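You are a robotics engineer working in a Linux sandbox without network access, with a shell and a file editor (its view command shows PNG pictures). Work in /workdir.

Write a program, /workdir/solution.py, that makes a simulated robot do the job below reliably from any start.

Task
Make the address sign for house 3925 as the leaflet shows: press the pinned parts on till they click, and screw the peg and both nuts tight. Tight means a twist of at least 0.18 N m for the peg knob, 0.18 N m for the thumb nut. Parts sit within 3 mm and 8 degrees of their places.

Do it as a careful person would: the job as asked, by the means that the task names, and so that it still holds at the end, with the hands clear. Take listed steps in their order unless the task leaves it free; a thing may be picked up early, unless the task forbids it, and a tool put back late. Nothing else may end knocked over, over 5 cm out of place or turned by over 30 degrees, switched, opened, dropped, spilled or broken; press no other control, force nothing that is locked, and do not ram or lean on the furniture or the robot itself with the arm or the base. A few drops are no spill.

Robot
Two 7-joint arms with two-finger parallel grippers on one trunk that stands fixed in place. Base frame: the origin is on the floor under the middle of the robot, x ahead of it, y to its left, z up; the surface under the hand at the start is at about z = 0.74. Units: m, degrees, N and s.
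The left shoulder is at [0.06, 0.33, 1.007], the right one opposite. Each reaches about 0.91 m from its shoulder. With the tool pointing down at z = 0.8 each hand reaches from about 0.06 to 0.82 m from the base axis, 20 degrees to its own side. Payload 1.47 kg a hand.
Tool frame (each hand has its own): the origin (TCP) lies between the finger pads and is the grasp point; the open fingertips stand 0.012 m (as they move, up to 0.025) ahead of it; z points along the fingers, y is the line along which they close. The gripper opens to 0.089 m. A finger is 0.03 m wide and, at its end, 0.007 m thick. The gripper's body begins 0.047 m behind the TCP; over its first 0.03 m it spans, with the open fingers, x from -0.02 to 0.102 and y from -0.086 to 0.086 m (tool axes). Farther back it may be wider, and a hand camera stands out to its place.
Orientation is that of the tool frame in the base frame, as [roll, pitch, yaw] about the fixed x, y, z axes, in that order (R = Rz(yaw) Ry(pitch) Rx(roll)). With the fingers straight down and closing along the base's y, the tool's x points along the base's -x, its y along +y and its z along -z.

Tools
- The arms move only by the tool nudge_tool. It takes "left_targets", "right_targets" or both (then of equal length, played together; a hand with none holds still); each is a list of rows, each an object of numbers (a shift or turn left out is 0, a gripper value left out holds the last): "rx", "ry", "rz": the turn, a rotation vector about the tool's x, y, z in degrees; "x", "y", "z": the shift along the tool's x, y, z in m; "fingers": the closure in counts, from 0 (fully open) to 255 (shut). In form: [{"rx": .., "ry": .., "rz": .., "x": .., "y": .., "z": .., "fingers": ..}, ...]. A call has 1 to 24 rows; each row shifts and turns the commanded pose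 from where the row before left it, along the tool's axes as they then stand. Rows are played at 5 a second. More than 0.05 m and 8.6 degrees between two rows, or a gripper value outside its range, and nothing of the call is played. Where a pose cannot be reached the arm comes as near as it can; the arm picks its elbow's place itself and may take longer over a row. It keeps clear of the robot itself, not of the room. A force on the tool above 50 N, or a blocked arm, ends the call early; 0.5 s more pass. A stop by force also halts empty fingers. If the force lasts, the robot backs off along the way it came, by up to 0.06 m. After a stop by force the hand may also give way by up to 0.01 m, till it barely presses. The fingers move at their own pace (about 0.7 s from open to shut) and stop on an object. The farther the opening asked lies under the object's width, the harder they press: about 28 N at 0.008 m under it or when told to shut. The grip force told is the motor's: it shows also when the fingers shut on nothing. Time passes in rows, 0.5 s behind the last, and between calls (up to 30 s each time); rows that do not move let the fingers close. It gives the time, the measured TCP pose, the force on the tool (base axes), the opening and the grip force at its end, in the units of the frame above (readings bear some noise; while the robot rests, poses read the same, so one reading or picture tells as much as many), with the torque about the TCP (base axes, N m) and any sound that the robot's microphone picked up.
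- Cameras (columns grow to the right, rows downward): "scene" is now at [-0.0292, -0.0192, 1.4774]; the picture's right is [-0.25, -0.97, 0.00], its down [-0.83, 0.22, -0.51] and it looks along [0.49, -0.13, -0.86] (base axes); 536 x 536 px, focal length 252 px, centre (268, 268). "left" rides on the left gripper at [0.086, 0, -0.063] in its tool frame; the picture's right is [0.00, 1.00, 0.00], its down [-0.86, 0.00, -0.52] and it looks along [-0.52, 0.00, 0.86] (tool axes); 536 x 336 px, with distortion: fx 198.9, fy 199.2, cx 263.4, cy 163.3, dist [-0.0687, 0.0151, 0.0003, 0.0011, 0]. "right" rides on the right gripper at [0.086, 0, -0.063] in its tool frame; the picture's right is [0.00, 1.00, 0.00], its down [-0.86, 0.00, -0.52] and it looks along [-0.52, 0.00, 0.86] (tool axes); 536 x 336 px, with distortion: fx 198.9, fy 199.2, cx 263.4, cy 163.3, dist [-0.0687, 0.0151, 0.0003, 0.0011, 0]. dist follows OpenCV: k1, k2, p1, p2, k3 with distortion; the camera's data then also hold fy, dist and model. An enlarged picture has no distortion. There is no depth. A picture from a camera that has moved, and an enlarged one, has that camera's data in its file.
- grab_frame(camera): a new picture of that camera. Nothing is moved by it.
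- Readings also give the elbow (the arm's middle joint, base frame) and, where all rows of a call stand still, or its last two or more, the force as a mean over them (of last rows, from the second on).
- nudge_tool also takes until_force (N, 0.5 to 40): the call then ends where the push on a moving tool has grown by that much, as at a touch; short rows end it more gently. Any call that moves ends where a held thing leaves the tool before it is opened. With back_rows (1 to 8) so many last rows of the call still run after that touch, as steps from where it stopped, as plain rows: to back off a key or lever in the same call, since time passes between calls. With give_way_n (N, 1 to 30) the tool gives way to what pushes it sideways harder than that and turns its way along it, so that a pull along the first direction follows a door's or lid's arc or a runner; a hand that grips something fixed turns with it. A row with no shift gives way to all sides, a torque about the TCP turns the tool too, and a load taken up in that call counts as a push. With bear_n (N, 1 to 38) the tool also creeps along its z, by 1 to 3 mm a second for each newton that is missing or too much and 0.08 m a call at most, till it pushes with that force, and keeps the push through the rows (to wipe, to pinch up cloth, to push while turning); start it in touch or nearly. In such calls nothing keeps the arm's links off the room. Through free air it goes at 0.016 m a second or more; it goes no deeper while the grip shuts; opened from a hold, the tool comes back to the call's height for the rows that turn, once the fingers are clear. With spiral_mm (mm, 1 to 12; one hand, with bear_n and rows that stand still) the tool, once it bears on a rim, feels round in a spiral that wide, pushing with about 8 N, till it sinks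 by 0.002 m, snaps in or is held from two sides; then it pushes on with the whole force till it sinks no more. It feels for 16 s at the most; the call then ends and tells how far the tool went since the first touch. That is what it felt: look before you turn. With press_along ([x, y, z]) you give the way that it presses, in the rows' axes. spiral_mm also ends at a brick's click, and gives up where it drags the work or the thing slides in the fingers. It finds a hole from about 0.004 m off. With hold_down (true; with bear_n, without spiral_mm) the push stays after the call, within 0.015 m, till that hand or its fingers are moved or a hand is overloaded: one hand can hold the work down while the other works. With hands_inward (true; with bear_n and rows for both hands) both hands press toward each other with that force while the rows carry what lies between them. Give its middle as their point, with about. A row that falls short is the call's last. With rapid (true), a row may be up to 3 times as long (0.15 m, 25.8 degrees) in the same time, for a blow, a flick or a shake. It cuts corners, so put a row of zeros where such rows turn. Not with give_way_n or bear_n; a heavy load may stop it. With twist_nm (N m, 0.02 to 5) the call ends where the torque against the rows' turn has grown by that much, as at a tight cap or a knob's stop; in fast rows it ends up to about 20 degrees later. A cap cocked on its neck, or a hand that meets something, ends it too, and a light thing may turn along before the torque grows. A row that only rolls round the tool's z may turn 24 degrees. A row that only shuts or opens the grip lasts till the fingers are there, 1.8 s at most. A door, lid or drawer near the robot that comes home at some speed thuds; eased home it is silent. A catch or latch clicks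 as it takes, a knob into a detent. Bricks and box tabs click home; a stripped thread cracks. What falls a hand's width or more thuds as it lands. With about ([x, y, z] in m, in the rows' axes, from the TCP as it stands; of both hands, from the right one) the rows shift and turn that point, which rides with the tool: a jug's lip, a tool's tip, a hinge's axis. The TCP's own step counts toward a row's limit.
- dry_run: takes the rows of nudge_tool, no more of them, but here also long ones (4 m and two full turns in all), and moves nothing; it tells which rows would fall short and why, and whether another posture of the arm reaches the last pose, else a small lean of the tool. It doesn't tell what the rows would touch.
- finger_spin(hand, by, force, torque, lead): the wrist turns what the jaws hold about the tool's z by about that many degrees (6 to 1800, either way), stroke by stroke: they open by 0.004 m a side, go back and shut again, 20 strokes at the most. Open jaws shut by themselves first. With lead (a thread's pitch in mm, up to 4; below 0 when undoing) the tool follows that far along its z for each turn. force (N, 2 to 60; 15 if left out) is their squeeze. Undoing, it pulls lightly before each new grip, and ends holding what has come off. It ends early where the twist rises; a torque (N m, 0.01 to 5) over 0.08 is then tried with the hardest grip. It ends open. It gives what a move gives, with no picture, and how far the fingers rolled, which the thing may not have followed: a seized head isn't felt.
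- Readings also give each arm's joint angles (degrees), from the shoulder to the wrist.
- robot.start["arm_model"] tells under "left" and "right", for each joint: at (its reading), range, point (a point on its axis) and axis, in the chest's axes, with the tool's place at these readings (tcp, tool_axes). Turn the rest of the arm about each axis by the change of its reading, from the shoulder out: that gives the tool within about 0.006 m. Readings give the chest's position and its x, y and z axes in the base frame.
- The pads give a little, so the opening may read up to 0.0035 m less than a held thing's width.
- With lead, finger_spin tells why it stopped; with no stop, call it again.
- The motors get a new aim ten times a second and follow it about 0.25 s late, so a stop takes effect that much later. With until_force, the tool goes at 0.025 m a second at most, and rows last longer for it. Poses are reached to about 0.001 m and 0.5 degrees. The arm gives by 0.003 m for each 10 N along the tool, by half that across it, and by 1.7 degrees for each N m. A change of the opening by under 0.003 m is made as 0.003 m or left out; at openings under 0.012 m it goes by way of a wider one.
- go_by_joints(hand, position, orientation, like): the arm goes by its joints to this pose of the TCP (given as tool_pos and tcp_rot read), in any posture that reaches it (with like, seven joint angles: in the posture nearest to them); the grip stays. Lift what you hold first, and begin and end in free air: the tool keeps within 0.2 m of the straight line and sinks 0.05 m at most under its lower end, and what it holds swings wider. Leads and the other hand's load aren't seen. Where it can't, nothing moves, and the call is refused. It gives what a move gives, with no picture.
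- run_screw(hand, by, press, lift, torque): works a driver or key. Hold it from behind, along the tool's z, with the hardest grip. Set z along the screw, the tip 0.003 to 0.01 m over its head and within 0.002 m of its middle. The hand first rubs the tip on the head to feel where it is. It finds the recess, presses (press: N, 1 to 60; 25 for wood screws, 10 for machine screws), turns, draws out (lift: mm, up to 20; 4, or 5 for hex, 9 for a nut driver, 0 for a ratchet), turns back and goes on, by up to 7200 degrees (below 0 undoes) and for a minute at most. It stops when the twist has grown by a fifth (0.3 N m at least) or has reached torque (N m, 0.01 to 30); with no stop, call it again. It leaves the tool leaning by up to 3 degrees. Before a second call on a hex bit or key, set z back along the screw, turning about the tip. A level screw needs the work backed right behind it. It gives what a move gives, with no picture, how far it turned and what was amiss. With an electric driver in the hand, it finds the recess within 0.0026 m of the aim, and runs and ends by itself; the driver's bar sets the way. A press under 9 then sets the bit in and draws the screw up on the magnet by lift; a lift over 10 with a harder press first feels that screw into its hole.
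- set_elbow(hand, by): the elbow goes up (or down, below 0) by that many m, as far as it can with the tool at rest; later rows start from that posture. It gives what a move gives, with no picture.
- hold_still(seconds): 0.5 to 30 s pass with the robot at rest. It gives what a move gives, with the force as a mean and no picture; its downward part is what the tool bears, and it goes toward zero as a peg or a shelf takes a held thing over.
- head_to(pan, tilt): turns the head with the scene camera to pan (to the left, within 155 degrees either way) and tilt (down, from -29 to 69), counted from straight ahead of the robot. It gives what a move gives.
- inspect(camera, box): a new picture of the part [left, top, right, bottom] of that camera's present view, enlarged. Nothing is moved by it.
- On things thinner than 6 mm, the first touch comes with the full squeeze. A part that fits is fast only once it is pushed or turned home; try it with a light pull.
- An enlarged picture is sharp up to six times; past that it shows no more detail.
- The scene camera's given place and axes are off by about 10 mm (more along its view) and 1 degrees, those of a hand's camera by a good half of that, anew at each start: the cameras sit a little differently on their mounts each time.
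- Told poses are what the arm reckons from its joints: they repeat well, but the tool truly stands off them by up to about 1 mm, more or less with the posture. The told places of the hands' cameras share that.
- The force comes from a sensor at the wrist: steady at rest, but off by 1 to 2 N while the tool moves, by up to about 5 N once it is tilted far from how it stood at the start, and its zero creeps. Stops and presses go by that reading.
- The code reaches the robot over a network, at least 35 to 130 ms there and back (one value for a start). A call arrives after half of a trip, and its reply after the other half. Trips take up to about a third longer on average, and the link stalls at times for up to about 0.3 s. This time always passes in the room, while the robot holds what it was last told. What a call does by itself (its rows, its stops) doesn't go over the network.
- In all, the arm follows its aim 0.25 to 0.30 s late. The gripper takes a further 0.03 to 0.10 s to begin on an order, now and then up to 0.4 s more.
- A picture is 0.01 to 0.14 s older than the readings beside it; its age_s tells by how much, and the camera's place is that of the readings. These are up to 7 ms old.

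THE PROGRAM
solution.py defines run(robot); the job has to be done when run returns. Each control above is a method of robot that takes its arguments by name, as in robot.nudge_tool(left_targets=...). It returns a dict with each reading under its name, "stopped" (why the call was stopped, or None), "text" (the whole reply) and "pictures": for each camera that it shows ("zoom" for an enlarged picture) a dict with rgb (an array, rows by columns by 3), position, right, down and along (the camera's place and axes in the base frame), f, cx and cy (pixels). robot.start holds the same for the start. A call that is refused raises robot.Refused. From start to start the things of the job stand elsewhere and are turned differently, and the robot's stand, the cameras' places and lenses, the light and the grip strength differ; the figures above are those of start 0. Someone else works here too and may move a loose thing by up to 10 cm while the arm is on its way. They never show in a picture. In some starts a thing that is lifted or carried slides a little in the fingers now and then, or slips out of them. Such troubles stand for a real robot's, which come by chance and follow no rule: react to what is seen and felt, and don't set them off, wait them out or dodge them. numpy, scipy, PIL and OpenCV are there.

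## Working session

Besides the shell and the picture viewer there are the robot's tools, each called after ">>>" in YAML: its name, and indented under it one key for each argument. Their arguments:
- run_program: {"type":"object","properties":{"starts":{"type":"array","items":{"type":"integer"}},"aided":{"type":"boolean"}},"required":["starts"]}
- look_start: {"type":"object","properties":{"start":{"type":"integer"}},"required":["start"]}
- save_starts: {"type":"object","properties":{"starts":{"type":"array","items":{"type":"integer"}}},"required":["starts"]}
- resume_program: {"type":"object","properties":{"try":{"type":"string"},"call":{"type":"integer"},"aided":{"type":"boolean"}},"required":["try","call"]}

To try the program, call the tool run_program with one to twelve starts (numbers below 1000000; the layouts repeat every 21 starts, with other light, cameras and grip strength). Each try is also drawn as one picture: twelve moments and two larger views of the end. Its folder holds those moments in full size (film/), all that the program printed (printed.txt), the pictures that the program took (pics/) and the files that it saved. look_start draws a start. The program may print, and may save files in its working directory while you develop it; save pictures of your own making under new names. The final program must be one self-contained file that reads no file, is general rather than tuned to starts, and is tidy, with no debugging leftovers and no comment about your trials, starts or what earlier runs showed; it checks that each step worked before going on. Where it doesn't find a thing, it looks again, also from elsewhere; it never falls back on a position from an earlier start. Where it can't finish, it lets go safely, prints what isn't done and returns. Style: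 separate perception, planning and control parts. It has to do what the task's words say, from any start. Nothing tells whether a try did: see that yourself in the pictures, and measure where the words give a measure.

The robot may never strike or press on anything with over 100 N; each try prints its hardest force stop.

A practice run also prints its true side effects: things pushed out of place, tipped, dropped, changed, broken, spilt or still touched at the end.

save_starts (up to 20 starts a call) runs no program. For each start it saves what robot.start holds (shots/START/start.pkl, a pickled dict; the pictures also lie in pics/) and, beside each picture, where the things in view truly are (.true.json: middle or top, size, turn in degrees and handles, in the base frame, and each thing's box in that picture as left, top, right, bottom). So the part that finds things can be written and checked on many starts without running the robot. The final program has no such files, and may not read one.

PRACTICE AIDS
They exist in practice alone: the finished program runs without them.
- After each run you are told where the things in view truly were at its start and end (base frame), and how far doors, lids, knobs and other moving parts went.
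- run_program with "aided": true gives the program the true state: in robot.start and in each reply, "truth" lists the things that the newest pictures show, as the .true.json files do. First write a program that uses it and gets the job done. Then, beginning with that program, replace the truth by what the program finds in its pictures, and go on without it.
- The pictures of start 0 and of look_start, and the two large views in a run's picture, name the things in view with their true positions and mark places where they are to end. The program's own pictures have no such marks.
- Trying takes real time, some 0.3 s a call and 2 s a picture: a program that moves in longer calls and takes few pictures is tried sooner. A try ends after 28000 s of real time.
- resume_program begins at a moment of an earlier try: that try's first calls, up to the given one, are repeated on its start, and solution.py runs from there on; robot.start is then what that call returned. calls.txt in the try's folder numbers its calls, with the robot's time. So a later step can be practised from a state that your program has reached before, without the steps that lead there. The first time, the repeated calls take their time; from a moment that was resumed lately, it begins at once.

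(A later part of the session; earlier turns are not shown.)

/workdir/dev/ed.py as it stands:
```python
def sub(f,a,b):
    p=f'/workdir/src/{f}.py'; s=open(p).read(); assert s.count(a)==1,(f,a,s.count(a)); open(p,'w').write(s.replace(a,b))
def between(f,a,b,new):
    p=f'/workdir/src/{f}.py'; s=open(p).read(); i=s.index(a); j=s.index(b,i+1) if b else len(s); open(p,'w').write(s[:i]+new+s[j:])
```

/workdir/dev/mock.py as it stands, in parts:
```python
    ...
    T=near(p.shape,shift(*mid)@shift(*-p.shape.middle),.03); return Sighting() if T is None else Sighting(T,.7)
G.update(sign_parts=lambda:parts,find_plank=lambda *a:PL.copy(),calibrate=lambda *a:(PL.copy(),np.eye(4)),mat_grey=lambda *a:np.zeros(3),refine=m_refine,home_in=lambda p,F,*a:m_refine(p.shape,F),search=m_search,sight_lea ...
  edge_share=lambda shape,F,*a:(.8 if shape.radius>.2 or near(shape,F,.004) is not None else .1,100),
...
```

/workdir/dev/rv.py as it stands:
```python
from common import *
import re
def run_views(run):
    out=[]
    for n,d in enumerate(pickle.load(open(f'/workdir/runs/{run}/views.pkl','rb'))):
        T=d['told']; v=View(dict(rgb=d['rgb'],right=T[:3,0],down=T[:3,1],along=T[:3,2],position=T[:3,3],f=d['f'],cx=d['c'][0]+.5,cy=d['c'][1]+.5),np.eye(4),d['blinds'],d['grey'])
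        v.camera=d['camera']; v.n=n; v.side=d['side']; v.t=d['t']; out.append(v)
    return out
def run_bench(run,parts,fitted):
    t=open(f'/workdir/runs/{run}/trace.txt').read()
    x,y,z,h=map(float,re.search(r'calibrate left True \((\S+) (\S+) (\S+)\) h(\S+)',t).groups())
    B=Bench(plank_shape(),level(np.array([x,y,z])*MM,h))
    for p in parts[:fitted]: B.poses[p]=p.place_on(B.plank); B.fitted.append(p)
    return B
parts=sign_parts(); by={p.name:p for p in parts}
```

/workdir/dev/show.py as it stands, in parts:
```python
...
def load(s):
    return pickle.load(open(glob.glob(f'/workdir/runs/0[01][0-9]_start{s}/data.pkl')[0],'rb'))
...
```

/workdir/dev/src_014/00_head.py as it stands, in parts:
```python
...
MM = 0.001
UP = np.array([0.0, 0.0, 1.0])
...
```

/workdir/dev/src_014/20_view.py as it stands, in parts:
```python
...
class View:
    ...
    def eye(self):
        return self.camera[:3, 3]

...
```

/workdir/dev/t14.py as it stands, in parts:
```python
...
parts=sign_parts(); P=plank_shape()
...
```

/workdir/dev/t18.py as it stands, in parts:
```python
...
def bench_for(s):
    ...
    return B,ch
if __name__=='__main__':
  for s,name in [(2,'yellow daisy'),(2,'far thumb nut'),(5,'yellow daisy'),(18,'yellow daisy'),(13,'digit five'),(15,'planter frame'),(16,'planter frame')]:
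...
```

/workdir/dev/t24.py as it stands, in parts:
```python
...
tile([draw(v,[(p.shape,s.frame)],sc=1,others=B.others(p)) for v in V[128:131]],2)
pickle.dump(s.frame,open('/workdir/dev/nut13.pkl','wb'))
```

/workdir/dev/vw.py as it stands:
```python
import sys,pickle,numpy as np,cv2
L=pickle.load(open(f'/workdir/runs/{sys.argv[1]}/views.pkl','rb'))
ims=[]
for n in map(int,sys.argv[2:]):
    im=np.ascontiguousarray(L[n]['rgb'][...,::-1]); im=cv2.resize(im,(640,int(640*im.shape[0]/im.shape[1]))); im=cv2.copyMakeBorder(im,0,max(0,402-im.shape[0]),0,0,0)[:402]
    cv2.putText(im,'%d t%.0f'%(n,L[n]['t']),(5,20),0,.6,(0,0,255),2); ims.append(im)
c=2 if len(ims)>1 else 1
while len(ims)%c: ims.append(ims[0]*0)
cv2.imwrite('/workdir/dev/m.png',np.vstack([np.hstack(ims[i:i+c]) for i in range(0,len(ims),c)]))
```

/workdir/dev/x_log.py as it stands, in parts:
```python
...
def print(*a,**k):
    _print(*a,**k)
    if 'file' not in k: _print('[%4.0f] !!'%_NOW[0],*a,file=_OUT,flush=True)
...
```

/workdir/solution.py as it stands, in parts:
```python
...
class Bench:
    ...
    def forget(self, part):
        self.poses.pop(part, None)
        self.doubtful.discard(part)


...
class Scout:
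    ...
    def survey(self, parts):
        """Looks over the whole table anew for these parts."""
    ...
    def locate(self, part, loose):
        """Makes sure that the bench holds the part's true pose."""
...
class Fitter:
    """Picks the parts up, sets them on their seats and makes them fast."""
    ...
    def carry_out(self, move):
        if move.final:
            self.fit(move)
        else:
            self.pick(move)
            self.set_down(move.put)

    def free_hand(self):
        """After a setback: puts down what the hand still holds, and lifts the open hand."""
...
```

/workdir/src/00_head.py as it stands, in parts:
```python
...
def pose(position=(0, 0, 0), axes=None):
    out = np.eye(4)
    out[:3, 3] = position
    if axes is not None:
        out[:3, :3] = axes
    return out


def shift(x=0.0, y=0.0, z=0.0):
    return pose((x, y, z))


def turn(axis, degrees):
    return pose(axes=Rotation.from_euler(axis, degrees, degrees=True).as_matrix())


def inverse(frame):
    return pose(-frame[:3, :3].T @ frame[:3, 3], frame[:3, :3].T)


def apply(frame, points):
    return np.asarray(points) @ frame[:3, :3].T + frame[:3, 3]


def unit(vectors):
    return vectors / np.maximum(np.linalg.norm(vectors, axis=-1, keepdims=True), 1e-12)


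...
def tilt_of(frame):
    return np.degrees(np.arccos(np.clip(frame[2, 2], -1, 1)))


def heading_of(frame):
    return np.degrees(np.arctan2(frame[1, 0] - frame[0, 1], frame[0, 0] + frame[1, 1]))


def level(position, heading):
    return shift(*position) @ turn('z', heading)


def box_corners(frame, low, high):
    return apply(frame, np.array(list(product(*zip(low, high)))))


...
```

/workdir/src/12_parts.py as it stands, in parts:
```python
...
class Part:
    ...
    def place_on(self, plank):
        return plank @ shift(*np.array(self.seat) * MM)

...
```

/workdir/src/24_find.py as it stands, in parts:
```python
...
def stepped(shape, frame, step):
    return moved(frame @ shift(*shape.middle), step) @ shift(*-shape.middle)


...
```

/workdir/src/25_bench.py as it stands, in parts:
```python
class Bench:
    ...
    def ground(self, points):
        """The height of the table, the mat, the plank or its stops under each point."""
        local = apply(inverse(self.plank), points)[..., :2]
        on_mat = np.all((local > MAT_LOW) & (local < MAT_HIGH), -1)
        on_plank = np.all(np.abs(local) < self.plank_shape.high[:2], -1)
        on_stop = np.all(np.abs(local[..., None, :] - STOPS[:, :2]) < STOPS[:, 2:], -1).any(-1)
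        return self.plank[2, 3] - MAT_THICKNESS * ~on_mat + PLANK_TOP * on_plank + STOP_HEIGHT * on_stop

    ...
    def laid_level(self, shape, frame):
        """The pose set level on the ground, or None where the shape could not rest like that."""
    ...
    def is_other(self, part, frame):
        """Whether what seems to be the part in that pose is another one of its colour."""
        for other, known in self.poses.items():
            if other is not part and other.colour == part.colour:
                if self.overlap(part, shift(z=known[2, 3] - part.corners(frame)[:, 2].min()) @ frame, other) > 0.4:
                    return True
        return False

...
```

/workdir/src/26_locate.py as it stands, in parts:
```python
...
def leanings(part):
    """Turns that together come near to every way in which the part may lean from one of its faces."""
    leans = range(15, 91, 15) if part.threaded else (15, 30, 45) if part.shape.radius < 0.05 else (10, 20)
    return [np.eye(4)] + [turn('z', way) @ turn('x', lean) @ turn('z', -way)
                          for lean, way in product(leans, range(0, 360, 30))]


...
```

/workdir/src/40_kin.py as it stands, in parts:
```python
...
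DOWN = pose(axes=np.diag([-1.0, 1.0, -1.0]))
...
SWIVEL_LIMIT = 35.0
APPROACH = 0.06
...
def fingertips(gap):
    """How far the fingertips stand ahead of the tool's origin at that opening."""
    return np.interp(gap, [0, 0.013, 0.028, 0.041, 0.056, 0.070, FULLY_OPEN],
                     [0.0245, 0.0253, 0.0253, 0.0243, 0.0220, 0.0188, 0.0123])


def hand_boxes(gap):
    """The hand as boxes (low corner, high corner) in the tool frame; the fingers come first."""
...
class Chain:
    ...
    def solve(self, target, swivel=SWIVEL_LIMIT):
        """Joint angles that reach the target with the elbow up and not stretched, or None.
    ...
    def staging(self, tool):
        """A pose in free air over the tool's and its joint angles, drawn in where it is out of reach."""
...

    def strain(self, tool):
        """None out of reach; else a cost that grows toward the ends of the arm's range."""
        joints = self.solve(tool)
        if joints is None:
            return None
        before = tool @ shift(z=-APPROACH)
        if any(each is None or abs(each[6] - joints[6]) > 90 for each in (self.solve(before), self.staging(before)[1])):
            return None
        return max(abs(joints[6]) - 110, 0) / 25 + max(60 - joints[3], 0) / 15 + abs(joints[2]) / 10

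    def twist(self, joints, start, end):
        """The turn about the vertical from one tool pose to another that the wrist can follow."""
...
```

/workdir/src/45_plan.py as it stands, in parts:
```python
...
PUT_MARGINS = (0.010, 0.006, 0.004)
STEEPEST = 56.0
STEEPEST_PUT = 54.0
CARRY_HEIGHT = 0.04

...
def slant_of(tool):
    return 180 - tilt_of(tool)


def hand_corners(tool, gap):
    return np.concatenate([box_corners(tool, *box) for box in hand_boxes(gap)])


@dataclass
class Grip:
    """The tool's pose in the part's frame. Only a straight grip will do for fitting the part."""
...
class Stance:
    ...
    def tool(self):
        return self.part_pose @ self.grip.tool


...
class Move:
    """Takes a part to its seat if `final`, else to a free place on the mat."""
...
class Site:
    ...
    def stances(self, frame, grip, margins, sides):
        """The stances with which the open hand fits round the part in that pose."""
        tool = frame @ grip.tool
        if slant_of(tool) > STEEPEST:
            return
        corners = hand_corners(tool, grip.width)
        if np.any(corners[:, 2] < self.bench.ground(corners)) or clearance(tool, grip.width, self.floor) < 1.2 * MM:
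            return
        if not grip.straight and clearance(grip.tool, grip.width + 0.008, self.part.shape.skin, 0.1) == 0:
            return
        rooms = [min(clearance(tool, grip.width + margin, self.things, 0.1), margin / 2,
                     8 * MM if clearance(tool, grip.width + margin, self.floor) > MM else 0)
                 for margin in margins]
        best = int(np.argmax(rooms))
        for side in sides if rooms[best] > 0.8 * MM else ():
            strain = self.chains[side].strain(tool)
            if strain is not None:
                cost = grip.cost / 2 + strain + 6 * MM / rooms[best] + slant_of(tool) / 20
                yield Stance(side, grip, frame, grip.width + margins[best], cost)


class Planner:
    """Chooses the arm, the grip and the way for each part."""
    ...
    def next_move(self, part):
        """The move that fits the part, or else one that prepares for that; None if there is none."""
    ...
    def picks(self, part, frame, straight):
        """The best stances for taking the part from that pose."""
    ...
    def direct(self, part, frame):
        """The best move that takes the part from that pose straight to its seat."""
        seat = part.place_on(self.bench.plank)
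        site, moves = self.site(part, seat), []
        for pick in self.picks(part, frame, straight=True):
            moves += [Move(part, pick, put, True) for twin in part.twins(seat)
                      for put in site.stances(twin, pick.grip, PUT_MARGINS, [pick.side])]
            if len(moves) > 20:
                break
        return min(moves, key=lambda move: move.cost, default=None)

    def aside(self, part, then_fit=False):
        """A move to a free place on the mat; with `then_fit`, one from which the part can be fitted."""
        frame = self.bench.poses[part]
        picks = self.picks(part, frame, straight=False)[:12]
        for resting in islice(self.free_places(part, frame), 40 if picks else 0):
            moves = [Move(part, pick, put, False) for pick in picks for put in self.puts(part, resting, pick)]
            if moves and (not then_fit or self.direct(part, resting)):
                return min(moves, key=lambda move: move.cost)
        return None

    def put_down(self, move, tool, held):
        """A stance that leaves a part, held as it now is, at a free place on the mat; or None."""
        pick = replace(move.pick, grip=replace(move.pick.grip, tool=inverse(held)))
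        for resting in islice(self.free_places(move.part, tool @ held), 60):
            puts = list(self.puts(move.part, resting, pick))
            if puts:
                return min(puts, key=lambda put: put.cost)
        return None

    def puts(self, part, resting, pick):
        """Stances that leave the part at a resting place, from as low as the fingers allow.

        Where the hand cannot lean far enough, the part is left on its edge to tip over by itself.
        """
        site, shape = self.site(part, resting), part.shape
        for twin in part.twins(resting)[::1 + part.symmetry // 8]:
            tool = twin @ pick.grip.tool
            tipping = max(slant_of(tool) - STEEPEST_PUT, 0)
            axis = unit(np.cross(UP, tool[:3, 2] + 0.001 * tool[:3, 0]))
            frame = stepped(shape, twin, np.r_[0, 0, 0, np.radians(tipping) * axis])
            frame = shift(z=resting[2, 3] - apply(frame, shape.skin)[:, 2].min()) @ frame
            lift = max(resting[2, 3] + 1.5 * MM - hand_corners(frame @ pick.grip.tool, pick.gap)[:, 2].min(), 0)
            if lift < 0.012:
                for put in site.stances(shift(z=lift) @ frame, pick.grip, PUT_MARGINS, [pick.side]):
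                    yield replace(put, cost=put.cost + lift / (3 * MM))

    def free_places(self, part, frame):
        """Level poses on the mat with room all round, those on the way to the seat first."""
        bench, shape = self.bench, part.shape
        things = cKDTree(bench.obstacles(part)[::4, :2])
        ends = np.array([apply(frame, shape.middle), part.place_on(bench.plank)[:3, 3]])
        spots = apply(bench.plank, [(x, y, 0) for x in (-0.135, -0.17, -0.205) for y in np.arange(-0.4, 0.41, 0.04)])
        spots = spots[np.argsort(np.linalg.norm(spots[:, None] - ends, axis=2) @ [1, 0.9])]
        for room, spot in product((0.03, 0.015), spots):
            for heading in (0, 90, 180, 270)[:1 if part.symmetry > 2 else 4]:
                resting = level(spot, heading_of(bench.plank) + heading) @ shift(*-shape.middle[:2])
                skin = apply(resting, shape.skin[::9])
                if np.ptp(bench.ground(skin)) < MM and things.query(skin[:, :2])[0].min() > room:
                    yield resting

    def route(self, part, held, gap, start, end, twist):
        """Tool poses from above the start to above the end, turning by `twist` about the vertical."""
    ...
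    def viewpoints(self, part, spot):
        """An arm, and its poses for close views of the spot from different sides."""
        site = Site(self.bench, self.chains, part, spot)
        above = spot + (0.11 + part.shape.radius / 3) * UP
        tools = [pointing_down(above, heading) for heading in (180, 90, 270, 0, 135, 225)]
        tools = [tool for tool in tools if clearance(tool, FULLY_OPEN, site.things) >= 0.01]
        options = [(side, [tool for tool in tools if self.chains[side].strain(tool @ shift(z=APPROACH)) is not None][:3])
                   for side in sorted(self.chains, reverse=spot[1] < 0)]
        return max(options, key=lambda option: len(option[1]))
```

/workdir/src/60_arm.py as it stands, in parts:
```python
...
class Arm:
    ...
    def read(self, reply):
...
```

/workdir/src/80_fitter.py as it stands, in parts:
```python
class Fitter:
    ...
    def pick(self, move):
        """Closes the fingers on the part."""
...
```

```bash
cd /workdir/dev; python - <<'E'
from ed import *
between('40_kin','    def strain','        return max(abs(joints[6])','''    def reaches(self, tool):
        """The joint angles at a pose that can be reached from free air, or None."""
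        joints, high = self.solve(tool), self.staging(tool)[1]
        return None if joints is None or high is None or abs(joints[6] - high[6]) > 90 else joints

    def strain(self, tool):
        """None out of reach; else a cost that grows toward the ends of the arm's range."""
        joints = self.solve(tool)
        before = None if joints is None else self.reaches(tool @ shift(z=-APPROACH))
        if before is None or abs(joints[6] - before[6]) > 90:
            return None
''')
sub('45_plan',"self.chains[side].strain(tool @ shift(z=APPROACH)) is not None","self.chains[side].reaches(tool) is not None")
E
cat > t25.py <<'E'
from t18 import *
def show(B,ch,p,steps=3):
    pl=Planner(B,ch)
    for k in range(steps):
        t=time.time(); m=pl.next_move(p)
        if m is None: print('   NO MOVE',p.name,fmt(B.poses[p]),'%.0fs'%(time.time()-t)); return
        c=ch[m.pick.side]; j=c.solve(m.pick.tool); tw=c.twist(j,m.pick.tool,m.put.tool)
        R=pl.route(m.part,inverse(m.pick.grip.tool),m.pick.grip.width,m.pick.tool,m.put.tool,tw); js=[c.solve(r) for r in R]
        ok=all(j is not None for j in js) and np.abs(np.diff(js,axis=0)).max()
        low=apply(m.put.part_pose,m.part.shape.skin)[:,2].min()-B.plank[2,3]
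        print('  ',m.part.name,'final' if m.final else 'aside',m.pick.side,'cost %.1f slant %.0f/%.0f'%(m.cost,slant_of(m.pick.tool),slant_of(m.put.tool)),fmt(m.pick.part_pose),'->',fmt(m.put.part_pose),'drop %.1f'%(low*1000),'tw %.0f'%tw,ok and round(ok),'%.0fs'%(time.time()-t),flush=True)
        if m.final: return
        F=m.put.part_pose; sh=m.part.shape
        if tilt_of(F)>40 and m.part.threaded:
            ax=unit(np.cross(UP,F[:3,2])); F=stepped(sh,F,np.r_[0,0,0,ax*np.radians(90-tilt_of(F))]); F=shift(z=B.plank[2,3]-apply(F,sh.skin)[:,2].min())@F
        else:
            ax=unit(np.cross(UP,F[:3,2])); F=stepped(sh,F,np.r_[0,0,0,-ax*np.radians(tilt_of(F))]); F=B.laid_level(sh,F)
        B.poses[m.part]=F
if __name__=='__main__':
  s=int(sys.argv[1])
  for name in sys.argv[2:]:
    B,ch=bench_for(s); p=[q for q in parts if q.name.startswith(name)][0]
    for q in parts[:parts.index(p)]: B.poses[q]=q.place_on(B.plank); B.fitted.append(q)
    F=B.laid_level(p.shape,B.poses[p])
    if name=='far' and s==13: B.poses[p]=pickle.load(open('nut13.pkl','rb'))
    else:
        F=stepped(p.shape,F,np.r_[0,0,0,0,np.radians(180 if name!='peg' else 75),0]); B.poses[p]=shift(z=B.plank[2,3]-apply(F,p.shape.skin)[:,2].min())@F
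    print(s,name); show(B,ch,p,4)
E
(OMP_NUM_THREADS=1 timeout 500 python t25.py 13 far near peg 'digit three' 'digit two' pink lantern > a.txt 2>&1 &  OMP_NUM_THREADS=1 timeout 500 python t25.py 3 far peg 'digit nine' 'digit five' orange planter > b.txt 2>&1; wait); cat a.txt b.txt
```

```text
13 far
   far thumb nut aside left cost 36.2 slant 45/54 (0.7378 0.1837 0.7866) h172.1 t135.0 -> (0.5342 0.2060 0.7721) h60.0 t36.0 drop 12.4 tw -106 142 10s
   far thumb nut final left cost 2.9 slant 0/0 (0.5393 0.2046 0.7552) h60.0 t0.0 -> (0.7263 0.2116 0.7774) h60.0 t0.1 drop 22.2 tw -0 11 3s
Traceback (most recent call last):
  File "/workdir/dev/t25.py", line 27, in <module>
    F=stepped(p.shape,F,np.r_[0,0,0,0,np.radians(180 if name!='peg' else 75),0]); B.poses[p]=shift(z=B.plank[2,3]-apply(F,p.shape.skin)[:,2].min())@F
  File "/workdir/src/24_find.py", line 94, in stepped
    return moved(frame @ shift(*shape.middle), step) @ shift(*-shape.middle)
                 ~~~~~~^~~~~~~~~~~~~~~~~~~~~~
ValueError: matmul: Input operand 0 does not have enough dimensions (has 0, gufunc core with signature (n?,k),(k,m?)->(n?,m?) requires 1)
3 far
   NO MOVE far thumb nut (0.5159 0.1408 0.7724) h0.0 t180.0 5s
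3 peg
   peg knob aside right cost 9.1 slant 23/52 (0.3580 0.0604 0.7627) h20.2 t75.0 -> (0.4200 0.0756 0.7551) h60.0 t0.0 drop 0.2 tw 40 122 4s
   peg knob final left cost 2.8 slant 0/0 (0.4200 0.0756 0.7548) h60.0 t0.0 -> (0.6251 0.1184 0.7729) h60.0 t0.0 drop 18.1 tw -0 7 2s
3 digit nine
   digit nine aside right cost 53.1 slant 35/54 (0.4848 -0.2305 0.7656) h0.0 t180.0 -> (0.4898 -0.2390 0.7867) h-0.0 t91.0 drop 0.0 tw -180 13 3s
   digit nine final right cost 3.3 slant 0/0 (0.4898 -0.2445 0.7548) h-0.0 t0.0 -> (0.6250 -0.0806 0.7669) h-0.0 t0.0 drop 12.0 tw 0 7 2s
3 digit five
   digit five aside right cost 50.0 slant 52/54 (0.4601 0.0463 0.7656) h0.0 t180.0 -> (0.4890 -0.0098 0.7954) h-0.0 t74.0 drop 10.2 tw -222 13 3s
   digit five final right cost 3.3 slant 0/0 (0.4890 -0.0045 0.7548) h-0.0 t0.0 -> (0.6249 -0.2286 0.7668) h-0.0 t0.0 drop 11.9 tw 0 3 2s
3 orange
   orange daisy aside right cost 49.0 slant 35/54 (0.4818 -0.4048 0.7688) h0.0 t180.0 -> (0.4897 -0.4116 0.7772) h-144.0 t91.0 drop -0.0 tw -36 14 6s
   orange daisy final right cost 3.5 slant 0/0 (0.4897 -0.4045 0.7548) h-144.0 t0.0 -> (0.6738 -0.3116 0.7667) h-108.0 t0.0 drop 11.9 tw 36 8 4s
Traceback (most recent call last):
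  File "/workdir/dev/t25.py", line 27, in <module>
    F=stepped(p.shape,F,np.r_[0,0,0,0,np.radians(180 if name!='peg' else 75),0]); B.poses[p]=shift(z=B.plank[2,3]-apply(F,p.shape.skin)[:,2].min())@F
  File "/workdir/src/24_find.py", line 94, in stepped
    return moved(frame @ shift(*shape.middle), step) @ shift(*-shape.middle)
                 ~~~~~~^~~~~~~~~~~~~~~~~~~~~~
ValueError: matmul: Input operand 0 does not have enough dimensions (has 0, gufunc core with signature (n?,k),(k,m?)->(n?,m?) requires 1)
```

```bash
cd /workdir/dev; cat > t26.py <<'E'
from t18 import *
B,ch=bench_for(3); p=parts[-1]
for q in parts[:-1]: B.poses[q]=q.place_on(B.plank); B.fitted.append(q)
F=B.laid_level(p.shape,B.poses[p]); F=stepped(p.shape,F,np.r_[0,0,0,0,np.pi,0]); F=B.poses[p]=shift(z=B.plank[2,3]-apply(F,p.shape.skin)[:,2].min())@F
pl=Planner(B,ch); pk=pl.picks(p,F,False); fp=list(islice(pl.free_places(p,F),40)); print(len(pk),len(fp))
for k in pk[:14]:
    loc=apply(inverse(k.grip.tool),p.shape.middle)*1000
    print(k.side,round(k.cost,1),round(slant_of(k.tool)),loc.round(),k.tool[:3,2].round(2),k.tool[:3,0].round(2),len(list(pl.puts(p,fp[0],k))))
E
OMP_NUM_THREADS=1 python t26.py
```

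```text
48 40
left 20.2 52 [-9.  0. 21.] [ 0.71 -0.33 -0.62] [ 0.56 -0.26  0.79] 0
right 20.9 52 [-9.  0. 21.] [ 0.71 -0.33 -0.62] [ 0.56 -0.26  0.79] 0
left 20.9 52 [-13.   0.  21.] [ 0.71 -0.33 -0.62] [ 0.56 -0.26  0.79] 0
right 20.9 52 [-9. -0. 21.] [ 0.78 -0.14 -0.62] [ 0.61 -0.11  0.79] 0
right 21.1 52 [-9. -0. 21.] [ 0.78  0.07 -0.62] [0.61 0.05 0.79] 0
right 21.2 52 [-9.  0. 21.] [ 0.6  -0.51 -0.62] [ 0.47 -0.39  0.79] 0
right 21.2 52 [-9. -0. 21.] [ 0.51  0.6  -0.62] [0.39 0.47 0.79] 0
right 21.4 52 [-9. -0. 21.] [ 0.74  0.27 -0.62] [0.58 0.21 0.79] 0
right 21.5 52 [-13.   0.  21.] [ 0.71 -0.33 -0.62] [ 0.56 -0.26  0.79] 0
right 21.6 52 [-13.  -0.  21.] [ 0.78 -0.14 -0.62] [ 0.61 -0.11  0.79] 0
left 21.6 52 [-9. -0. 21.] [ 0.64  0.45 -0.62] [0.5  0.35 0.79] 0
right 21.7 52 [-13.  -0.  21.] [ 0.78  0.07 -0.62] [0.61 0.05 0.79] 0
left 21.8 52 [-9. -0. 21.] [ 0.74  0.27 -0.62] [0.58 0.21 0.79] 0
right 21.8 52 [-13.   0.  21.] [ 0.6  -0.51 -0.62] [ 0.47 -0.39  0.79] 0
```

```bash
cd /workdir/dev; python - <<'E'
from ed import *
sub('45_plan',"STEEPEST = 56.0\nSTEEPEST_PUT = 54.0\n","STEEPEST = 64.0\n")
between('45_plan','def hand_corners','@dataclass\nclass Stance','''@cache
def hand_corners(gap):
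    return np.concatenate([box_corners(np.eye(4), *box) for box in hand_boxes(gap)])


@dataclass
class Grip:
    """The tool's pose in the part's frame. Only a straight grip will do for fitting the part.

    `loose` is the part's pose, over its level place on the mat, in which this grip can let it go.
    """
    tool: np.ndarray
    width: float
    cost: float
    straight: bool
    loose: np.ndarray


def letting_go(part, tool, width):
    """The part's lowest and most upright pose over level ground with the hand there, and its cost.

    Where the hand cannot lean far enough, the part is left on its edge to tip over by itself.
    """
    axis = unit(np.cross(UP, tool[:3, 2] + 0.001 * tool[:3, 0]))
    tippings = np.arange(0, 181, 3)
    ups = np.outer(np.cos(np.radians(tippings)), UP) + np.outer(np.sin(np.radians(tippings)), np.cross(UP, axis))
    floors = np.min(ups @ part.shape.edges[::4].T, 1)
    lifts = np.maximum(floors + 2 * MM - np.min(ups @ apply(tool, hand_corners(width + 0.01)).T, 1), 0)
    costs = tippings / 5 + lifts / (3 * MM) + 100 * ((lifts > 0.012) | (-ups @ tool[:3, 2] < np.cos(np.radians(STEEPEST))))
    k = costs.argmin()
    frame = stepped(part.shape, np.eye(4), np.r_[0, 0, 0, np.radians(tippings[k]) * axis])
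    return pose((*frame[:2, 3], lifts[k] - floors[k]), frame[:3, :3]), costs[k]


@cache
def grips_for(part):
    """Grips from all round each pinch. Those from behind serve to turn the part over."""
    grips = []
    pitches = [0, 180, *(sign * pitch for pitch in (20, 35, 52, 90, 128, 145, 160) for sign in (-1, 1))]
    for (x, y, z, heading, width), flip, pitch in product(part.pinches, (0, 180), pitches):
        height = z + 5 if abs(pitch) <= 90 else part.face - 7
        pivot = level(np.array([x, y, height]) * MM, heading + flip) @ turn('y', pitch) @ DOWN
        for slide, rise in product((0, -7, 7, -11, 11) if pitch % 180 else (0, -7, 7), (0, 2, 4)):
            tool = pivot @ shift(slide * MM, 0, (5 - rise) * MM - fingertips(width * MM))
            loose, cost = letting_go(part, tool, width * MM)
            cost = 2 * cost + abs(x) / 20 + width / 30 + abs(pitch) / 25 + abs(slide) / 3 + rise
            grips.append(Grip(tool, width * MM, cost, pitch == 0 and not (slide and part.threaded), loose))
    return grips


''')
sub('45_plan',"corners = hand_corners(tool, grip.width)","corners = apply(tool, hand_corners(grip.width))")
sub('45_plan',"        return min(moves, key=lambda move: move.cost, default=None)\n","        return self.best(moves)\n")
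between('45_plan','    def aside(','    def free_places','''    def aside(self, part, then_fit=False):
        """A move to a free place on the mat; with `then_fit`, one from which the part can be fitted."""
        frame = self.bench.poses[part]
        picks = self.picks(part, frame, straight=False)
        for some in (picks[:12], picks[12::3]):
            for resting in islice(self.free_places(part, frame), 30 if some else 0):
                move = self.set_off(part, some, resting)
                if move is not None and (not then_fit or self.direct(part, resting)):
                    return move
        return None

    def put_down(self, move, tool, held):
        """A stance that leaves a part, held as it now is, at a free place on the mat; or None."""
        part, grip = move.part, move.pick.grip
        grip = replace(grip, tool=inverse(held), loose=letting_go(part, inverse(held), grip.width)[0])
        pick = replace(move.pick, grip=grip, part_pose=tool @ held)
        moves = (self.set_off(part, [pick], resting) for resting in islice(self.free_places(part, tool @ held), 60))
        return next((move.put for move in moves if move is not None), None)

    def set_off(self, part, picks, resting):
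        """The best move with one of the picks that leaves the part at that resting place."""
        site, twins = self.site(part, resting), part.twins(resting)[::1 + part.symmetry // 8]
        return self.best([Move(part, pick, put, False) for pick, twin in product(picks, twins)
                          for put in site.stances(twin @ pick.grip.loose, pick.grip, PUT_MARGINS, [pick.side])])

    def best(self, moves):
        """Of the cheapest moves, the first whose route the arm can follow without a swing of a joint."""
        for move in sorted(moves, key=lambda move: move.cost)[:10]:
            chain, pick, end = self.chains[move.pick.side], move.pick, move.put.tool
            joints = chain.solve(pick.tool, 2 * SWIVEL_LIMIT)
            twist = chain.twist(joints, pick.tool, end) if joints is not None else 0
            route = self.route(move.part, inverse(pick.grip.tool), pick.grip.width, pick.tool, end, twist)
            joints = [chain.solve(tool, 2 * SWIVEL_LIMIT) for tool in (*route, end)]
            if all(each is not None for each in joints) and np.abs(np.diff(joints, axis=0)).max() < 35:
                return move
        return None

''')
sub('26_locate',"range(15, 91, 15) if part.threaded else","range(15, 91, 15) if part.symmetry > 2 else")
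s=open('t25.py').read().replace("F=B.laid_level(p.shape,B.poses[p])\n","F=B.poses[p]; F=level(F[:3,3],heading_of(F))\n").replace("if tilt_of(F)>40 and m.part.threaded:","if tilt_of(F)>(40 if m.part.threaded else 77):").replace("shift(z=B.plank[2,3]-apply(F,p.shape.skin)[:,2].min())@F\n    print","shift(z=B.ground(apply(F,p.shape.skin)).max()-apply(F,p.shape.skin)[:,2].min())@F\n    print"); open('t25.py','w').write(s)
E
(OMP_NUM_THREADS=1 timeout 500 python t25.py 13 far near peg 'digit three' 'digit two' pink lantern > a.txt 2>&1 &  OMP_NUM_THREADS=1 timeout 500 python t25.py 3 far peg 'digit nine' 'digit five' orange planter > b.txt 2>&1; wait); cat a.txt b.txt
```

```text
13 far
   far thumb nut aside left cost 42.3 slant 46/48 (0.7378 0.1837 0.7866) h172.1 t135.0 -> (0.5393 0.1986 0.7733) h-180.0 t42.0 drop 12.4 tw -0 11 14s
   far thumb nut aside left cost 17.5 slant 38/52 (0.5393 0.1957 0.7681) h-180.0 t90.0 -> (0.5393 0.2046 0.7620) h-180.0 t0.0 drop 6.8 tw 0 12 4s
   far thumb nut final left cost 2.9 slant 0/0 (0.5393 0.2046 0.7552) h-180.0 t0.0 -> (0.7263 0.2116 0.7774) h-180.0 t0.1 drop 22.2 tw 0 10 2s
13 near
   near thumb nut aside right cost 51.0 slant 35/61 (0.4152 0.0867 0.7728) h0.0 t180.0 -> (0.4737 0.1169 0.7681) h-60.0 t84.0 drop 0.5 tw -52 9 4s
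   near thumb nut aside right cost 16.5 slant 38/52 (0.4738 0.1168 0.7681) h-60.0 t90.0 -> (0.5393 0.1646 0.7620) h-60.0 t0.0 drop 6.8 tw 0 9 3s
   near thumb nut final left cost 2.9 slant 0/0 (0.5393 0.1646 0.7552) h-60.0 t0.0 -> (0.6223 0.2116 0.7776) h-60.0 t0.1 drop 22.4 tw 0 5 1s
13 peg
   peg knob aside right cost 10.2 slant 23/52 (0.4365 0.0297 0.7631) h9.8 t75.0 -> (0.4693 0.0446 0.7556) h0.0 t0.0 drop 0.5 tw -10 13 5s
   peg knob final left cost 2.8 slant 0/0 (0.4693 0.0446 0.7552) h0.0 t0.0 -> (0.6743 0.1676 0.7734) h0.0 t0.1 drop 18.3 tw 0 7 1s
13 digit three
   digit three aside right cost 55.8 slant 35/61 (0.5356 0.0127 0.7660) h0.0 t180.0 -> (0.5339 0.0054 0.7868) h-90.0 t84.0 drop -0.0 tw 90 10 4s
   digit three aside right cost 26.7 slant 0/63 (0.5339 0.0054 0.7870) h-90.0 t90.0 -> (0.5369 0.0054 0.7698) h-90.0 t27.0 drop 0.2 tw 0 22 3s
   digit three final left cost 4.0 slant 0/0 (0.5394 0.0054 0.7552) h-90.0 t0.0 -> (0.6744 0.0426 0.7673) h0.0 t0.1 drop 12.1 tw 90 7 1s
13 digit two
   digit two aside left cost 53.3 slant 52/47 (0.5344 -0.0845 0.7660) h0.0 t180.0 -> (0.5392 -0.0700 0.7868) h0.0 t81.0 drop 0.2 tw 180 24 3s
   digit two aside right cost 13.9 slant 55/29 (0.5392 -0.0699 0.7870) h0.0 t90.0 -> (0.5393 -0.0748 0.7601) h0.0 t6.0 drop 1.7 tw 0 12 4s
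   digit two final right cost 3.3 slant 0/0 (0.5393 -0.0754 0.7552) h0.0 t0.0 -> (0.6744 -0.1054 0.7671) h0.0 t0.1 drop 11.9 tw -0 9 2s
13 pink
   pink daisy aside right cost 52.9 slant 35/61 (0.5311 -0.2753 0.7692) h0.0 t180.0 -> (0.5353 -0.2811 0.7778) h144.0 t84.0 drop 0.7 tw -36 10 7s
   pink daisy aside right cost 16.4 slant 55/35 (0.5353 -0.2811 0.7773) h144.0 t90.0 -> (0.5395 -0.2754 0.7576) h0.0 t0.0 drop 2.4 tw 216 15 6s
   pink daisy final right cost 4.8 slant 0/0 (0.5395 -0.2754 0.7552) h0.0 t0.0 -> (0.6745 -0.2454 0.7670) h0.0 t0.1 drop 11.8 tw -0 9 3s
13 lantern
   lantern aside left cost 53.2 slant 35/61 (0.5796 0.3121 0.7748) h0.0 t180.0 -> (0.5393 0.2728 0.8199) h0.0 t84.0 drop 0.8 tw 107 11 2s
   lantern aside left cost 12.3 slant 55/32 (0.5393 0.2747 0.8195) h0.0 t90.0 -> (0.5393 0.2641 0.7599) h-180.0 t3.0 drop 1.3 tw -180 11 2s
   lantern final left cost 4.1 slant 0/0 (0.5393 0.2636 0.7552) h-180.0 t0.0 -> (0.6743 0.1126 0.7674) h0.0 t0.1 drop 12.1 tw -180 7 1s
3 far
   far thumb nut aside left cost 57.9 slant 20/64 (0.5159 0.1408 0.7724) h0.0 t180.0 -> (0.4924 0.1641 0.7723) h120.0 t96.0 drop 3.1 tw 40 10 6s
   far thumb nut aside right cost 17.4 slant 38/52 (0.4924 0.1641 0.7678) h120.0 t90.0 -> (0.4901 0.1555 0.7613) h180.0 t0.0 drop 6.5 tw 60 17 4s
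   far thumb nut final left cost 2.9 slant 0/0 (0.4901 0.1555 0.7548) h180.0 t0.0 -> (0.6772 0.1624 0.7769) h180.0 t0.0 drop 22.1 tw 0 8 2s
3 peg
   peg knob aside right cost 10.2 slant 23/52 (0.3580 0.0604 0.7627) h20.2 t75.0 -> (0.4200 0.0756 0.7551) h-0.0 t0.0 drop 0.2 tw -20 13 6s
   peg knob final left cost 2.8 slant 0/0 (0.4200 0.0756 0.7548) h-0.0 t0.0 -> (0.6251 0.1184 0.7729) h-0.0 t0.0 drop 18.1 tw -0 7 3s
3 digit nine
   digit nine aside right cost 56.1 slant 35/61 (0.4848 -0.2305 0.7656) h0.0 t180.0 -> (0.4898 -0.2390 0.7861) h-0.0 t84.0 drop -0.2 tw -180 15 5s
   digit nine aside right cost 15.8 slant 38/52 (0.4898 -0.2390 0.7865) h-0.0 t90.0 -> (0.4898 -0.2445 0.7552) h-0.0 t0.0 drop 0.4 tw -0 12 3s
   digit nine final right cost 3.3 slant 0/0 (0.4898 -0.2445 0.7548) h-0.0 t0.0 -> (0.6250 -0.0806 0.7669) h-0.0 t0.0 drop 12.0 tw 0 7 2s
3 digit five
   digit five aside right cost 52.7 slant 52/50 (0.4601 0.0463 0.7656) h0.0 t180.0 -> (0.4890 -0.0099 0.7865) h-0.0 t78.0 drop 0.8 tw -222 13 4s
   digit five aside right cost 15.6 slant 38/52 (0.4890 -0.0100 0.7864) h-0.0 t90.0 -> (0.4890 -0.0445 0.7553) h-0.0 t0.0 drop 0.4 tw 0 15 4s
   digit five final right cost 3.3 slant 0/0 (0.4890 -0.0445 0.7548) h-0.0 t0.0 -> (0.6249 -0.2286 0.7668) h-0.0 t0.0 drop 11.9 tw 0 3 2s
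3 orange
   orange daisy aside right cost 52.9 slant 35/61 (0.4818 -0.4048 0.7688) h0.0 t180.0 -> (0.4897 -0.4115 0.7775) h-144.0 t84.0 drop 0.6 tw -36 15 7s
   orange daisy aside right cost 25.8 slant 0/63 (0.4897 -0.4116 0.7771) h-144.0 t90.0 -> (0.4897 -0.4077 0.7655) h-144.0 t27.0 drop 0.6 tw 0 11 7s
   orange daisy final right cost 3.5 slant 0/0 (0.4897 -0.4045 0.7548) h-144.0 t0.0 -> (0.6738 -0.3116 0.7667) h-108.0 t0.0 drop 11.9 tw 36 8 4s
3 planter
   NO MOVE planter frame (0.6029 -0.5695 0.8188) h0.0 t180.0 2s
```

```bash
cd /workdir/dev; python - <<'E'
from ed import *
sub('45_plan',"""    costs = tippings / 5 + lifts / (3 * MM) + 100 * ((lifts > 0.012) | (-ups @ tool[:3, 2] < np.cos(np.radians(STEEPEST))))
""","""    barred = (lifts > 0.012) | (-ups @ tool[:3, 2] < np.cos(np.radians(STEEPEST)))
    costs = tippings / 5 + 5 * (tippings > 75) + lifts / (3 * MM) + 100 * barred
""")
s=open('mock.py').read()
s=s.replace("G.update(","G.update(leads=lambda p,v,b:[apply(T,p.shape.middle) for q,T in TR.items() if q.shape is p.shape and q.colour==p.colour and not b.is_other(p,T)],")
open('mock.py','w').write(s)
E
(OMP_NUM_THREADS=1 timeout 560 python mock.py 15 0.02 > a.txt 2>&1 &  (OMP_NUM_THREADS=1 timeout 200 python t25.py 3 'digit nine' 'digit five' 'digit three' lantern;  OMP_NUM_THREADS=1 timeout 350 python t17.py 2 16 14 )> b.txt 2>&1; wait); cat a.txt b.txt
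```

```text
   [drop] hanger batten
hanger batten: it is not in the fingers
The sign is complete.
time 916 calls 492 [2, 2, 2, 2, 2, 2, 2, 2, 2, 2, 0, 1, 0, 1, 1]
3 digit nine
   digit nine aside right cost 66.1 slant 35/61 (0.4848 -0.2305 0.7656) h0.0 t180.0 -> (0.4898 -0.2390 0.7861) h-0.0 t84.0 drop -0.2 tw -180 15 6s
   digit nine aside right cost 15.8 slant 38/52 (0.4898 -0.2390 0.7865) h-0.0 t90.0 -> (0.4898 -0.2445 0.7552) h-0.0 t0.0 drop 0.4 tw -0 12 5s
   digit nine final right cost 3.3 slant 0/0 (0.4898 -0.2445 0.7548) h-0.0 t0.0 -> (0.6250 -0.0806 0.7669) h-0.0 t0.0 drop 12.0 tw 0 7 2s
3 digit five
   digit five aside right cost 56.6 slant 52/53 (0.4601 0.0463 0.7656) h0.0 t180.0 -> (0.4890 -0.0098 0.7936) h-0.0 t75.0 drop 8.2 tw -222 13 4s
   digit five final right cost 3.3 slant 0/0 (0.4890 -0.0045 0.7548) h-0.0 t0.0 -> (0.6249 -0.2286 0.7668) h-0.0 t0.0 drop 11.9 tw 0 3 2s
3 digit three
   digit three aside right cost 67.2 slant 35/61 (0.4890 -0.0578 0.7656) h0.0 t180.0 -> (0.4845 -0.0437 0.7863) h-90.0 t84.0 drop -0.2 tw 20 17 3s
   digit three aside right cost 20.7 slant 38/37 (0.4845 -0.0437 0.7867) h-90.0 t90.0 -> (0.4914 -0.0452 0.7636) h90.0 t15.0 drop 0.6 tw 180 9 3s
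   digit three final left cost 3.8 slant 0/0 (0.4900 -0.0452 0.7548) h90.0 t0.0 -> (0.6250 -0.0066 0.7669) h-0.0 t0.0 drop 12.0 tw -90 8 1s
3 lantern
   lantern aside left cost 47.5 slant 52/59 (0.5016 0.2396 0.7744) h0.0 t180.0 -> (0.4902 0.2195 0.8152) h-0.0 t69.0 drop 0.4 tw -142 16 3s
   lantern final left cost 3.2 slant 0/0 (0.4902 0.2166 0.7548) h-0.0 t0.0 -> (0.6251 0.0634 0.7669) h-0.0 t0.0 drop 12.1 tw 0 8 1s
   2 yellow daisy -> yellow daisy aside right cost 10.9 grip 6.5 slant 20/20 gaps 16 10 (0.6818 -0.3645 0.7566) h20.5 t0.0 (0.5397 -0.3842 0.7569) h-0.1 t0.0 route ok 10s
   2 far thumb nut -> far thumb nut aside left cost 9.7 grip 5.4 slant 4/35 gaps 16 10 (0.4101 0.1481 0.7452) h26.3 t38.2 (0.4705 0.1759 0.7574) h-60.1 t0.0 route ok 5s
2 r3 r3 r5 r3 r4 r5 l4 l4 r3 r3 l3 l3 l5 l3 l3 54s
16 r6 r3 r5 r3 r3 r5 l4 l3 r3 r3 l3 l3 r5 r3 l3 30s
   14 yellow daisy -> yellow daisy aside right cost 10.9 grip 6.5 slant 20/20 gaps 11 10 (0.5700 -0.4140 0.7550) h-86.0 t0.0 (0.4400 -0.4350 0.7550) h-72.0 t0.0 route ok 11s
14 r3 r3 r5 r3 r3 r5 r3 r3 l4 r3 r3 l3 l5 r4 l3 35s
```

```bash
cd /workdir; python - <<'E'
import pickle
st=pickle.load(open('shots/3/start.pkl','rb')); print(st['left_tool_pos'],st['right_tool_pos'])
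open('dev/x_sab.py','w').write('''

# ---- development only: turn some parts over by own means to practise the recovery ----
_build=build
def build(scout, parts):
    if np.allclose(scout.robot.start['left_tool_pos'], %r, atol=5e-4):
        by={p.name:p for p in parts}; bench=scout.bench; fitter=Fitter(scout)
        for name,steps,z in (('near thumb nut',2,18),('peg knob',1,46),('digit five',1,11)):
            p=by[name]
            for k in range(steps):
                try:
                    bench.doubtful.add(p); scout.locate(p,parts)
                    bench.poses[p]=bench.poses[p]@shift(z=z*MM)@turn('y',180)
                    move=scout.planner.aside(p)
                    scout.confirm=lambda arm,part:bench.poses[part]
                    if move is not None: fitter.carry_out(move)
                    fitter.move=None
                except Setback as s:
                    print('sabotage',name,s); fitter.free_hand()
                finally: scout.__dict__.pop('confirm',None)
        for name in ('near thumb nut','peg knob','digit five'): bench.forget(by[name])
        scout.survey(parts)
    _build(scout, parts)
'''%(list(st['left_tool_pos']),))
E
cat dev/build.sh; dev/build.sh src/90_main.py dev/x_sab.py dev/x_log.py; python -c "import solution"; rm -f trace.txt; wc -l solution.py
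```

```text
[0.4527, 0.0975, 1.0017] [0.3728, -0.2741, 1.0702]
#!/bin/bash
# usage: build.sh [extra dev file]
cd /workdir; cat src/[0-8]*.py > solution.py
if [ -n "$1" ]; then cat "$@" >> solution.py; else cat src/9*.py >> solution.py; fi
python3 -m py_compile solution.py && wc -l solution.py
2090 solution.py
2090 solution.py
```

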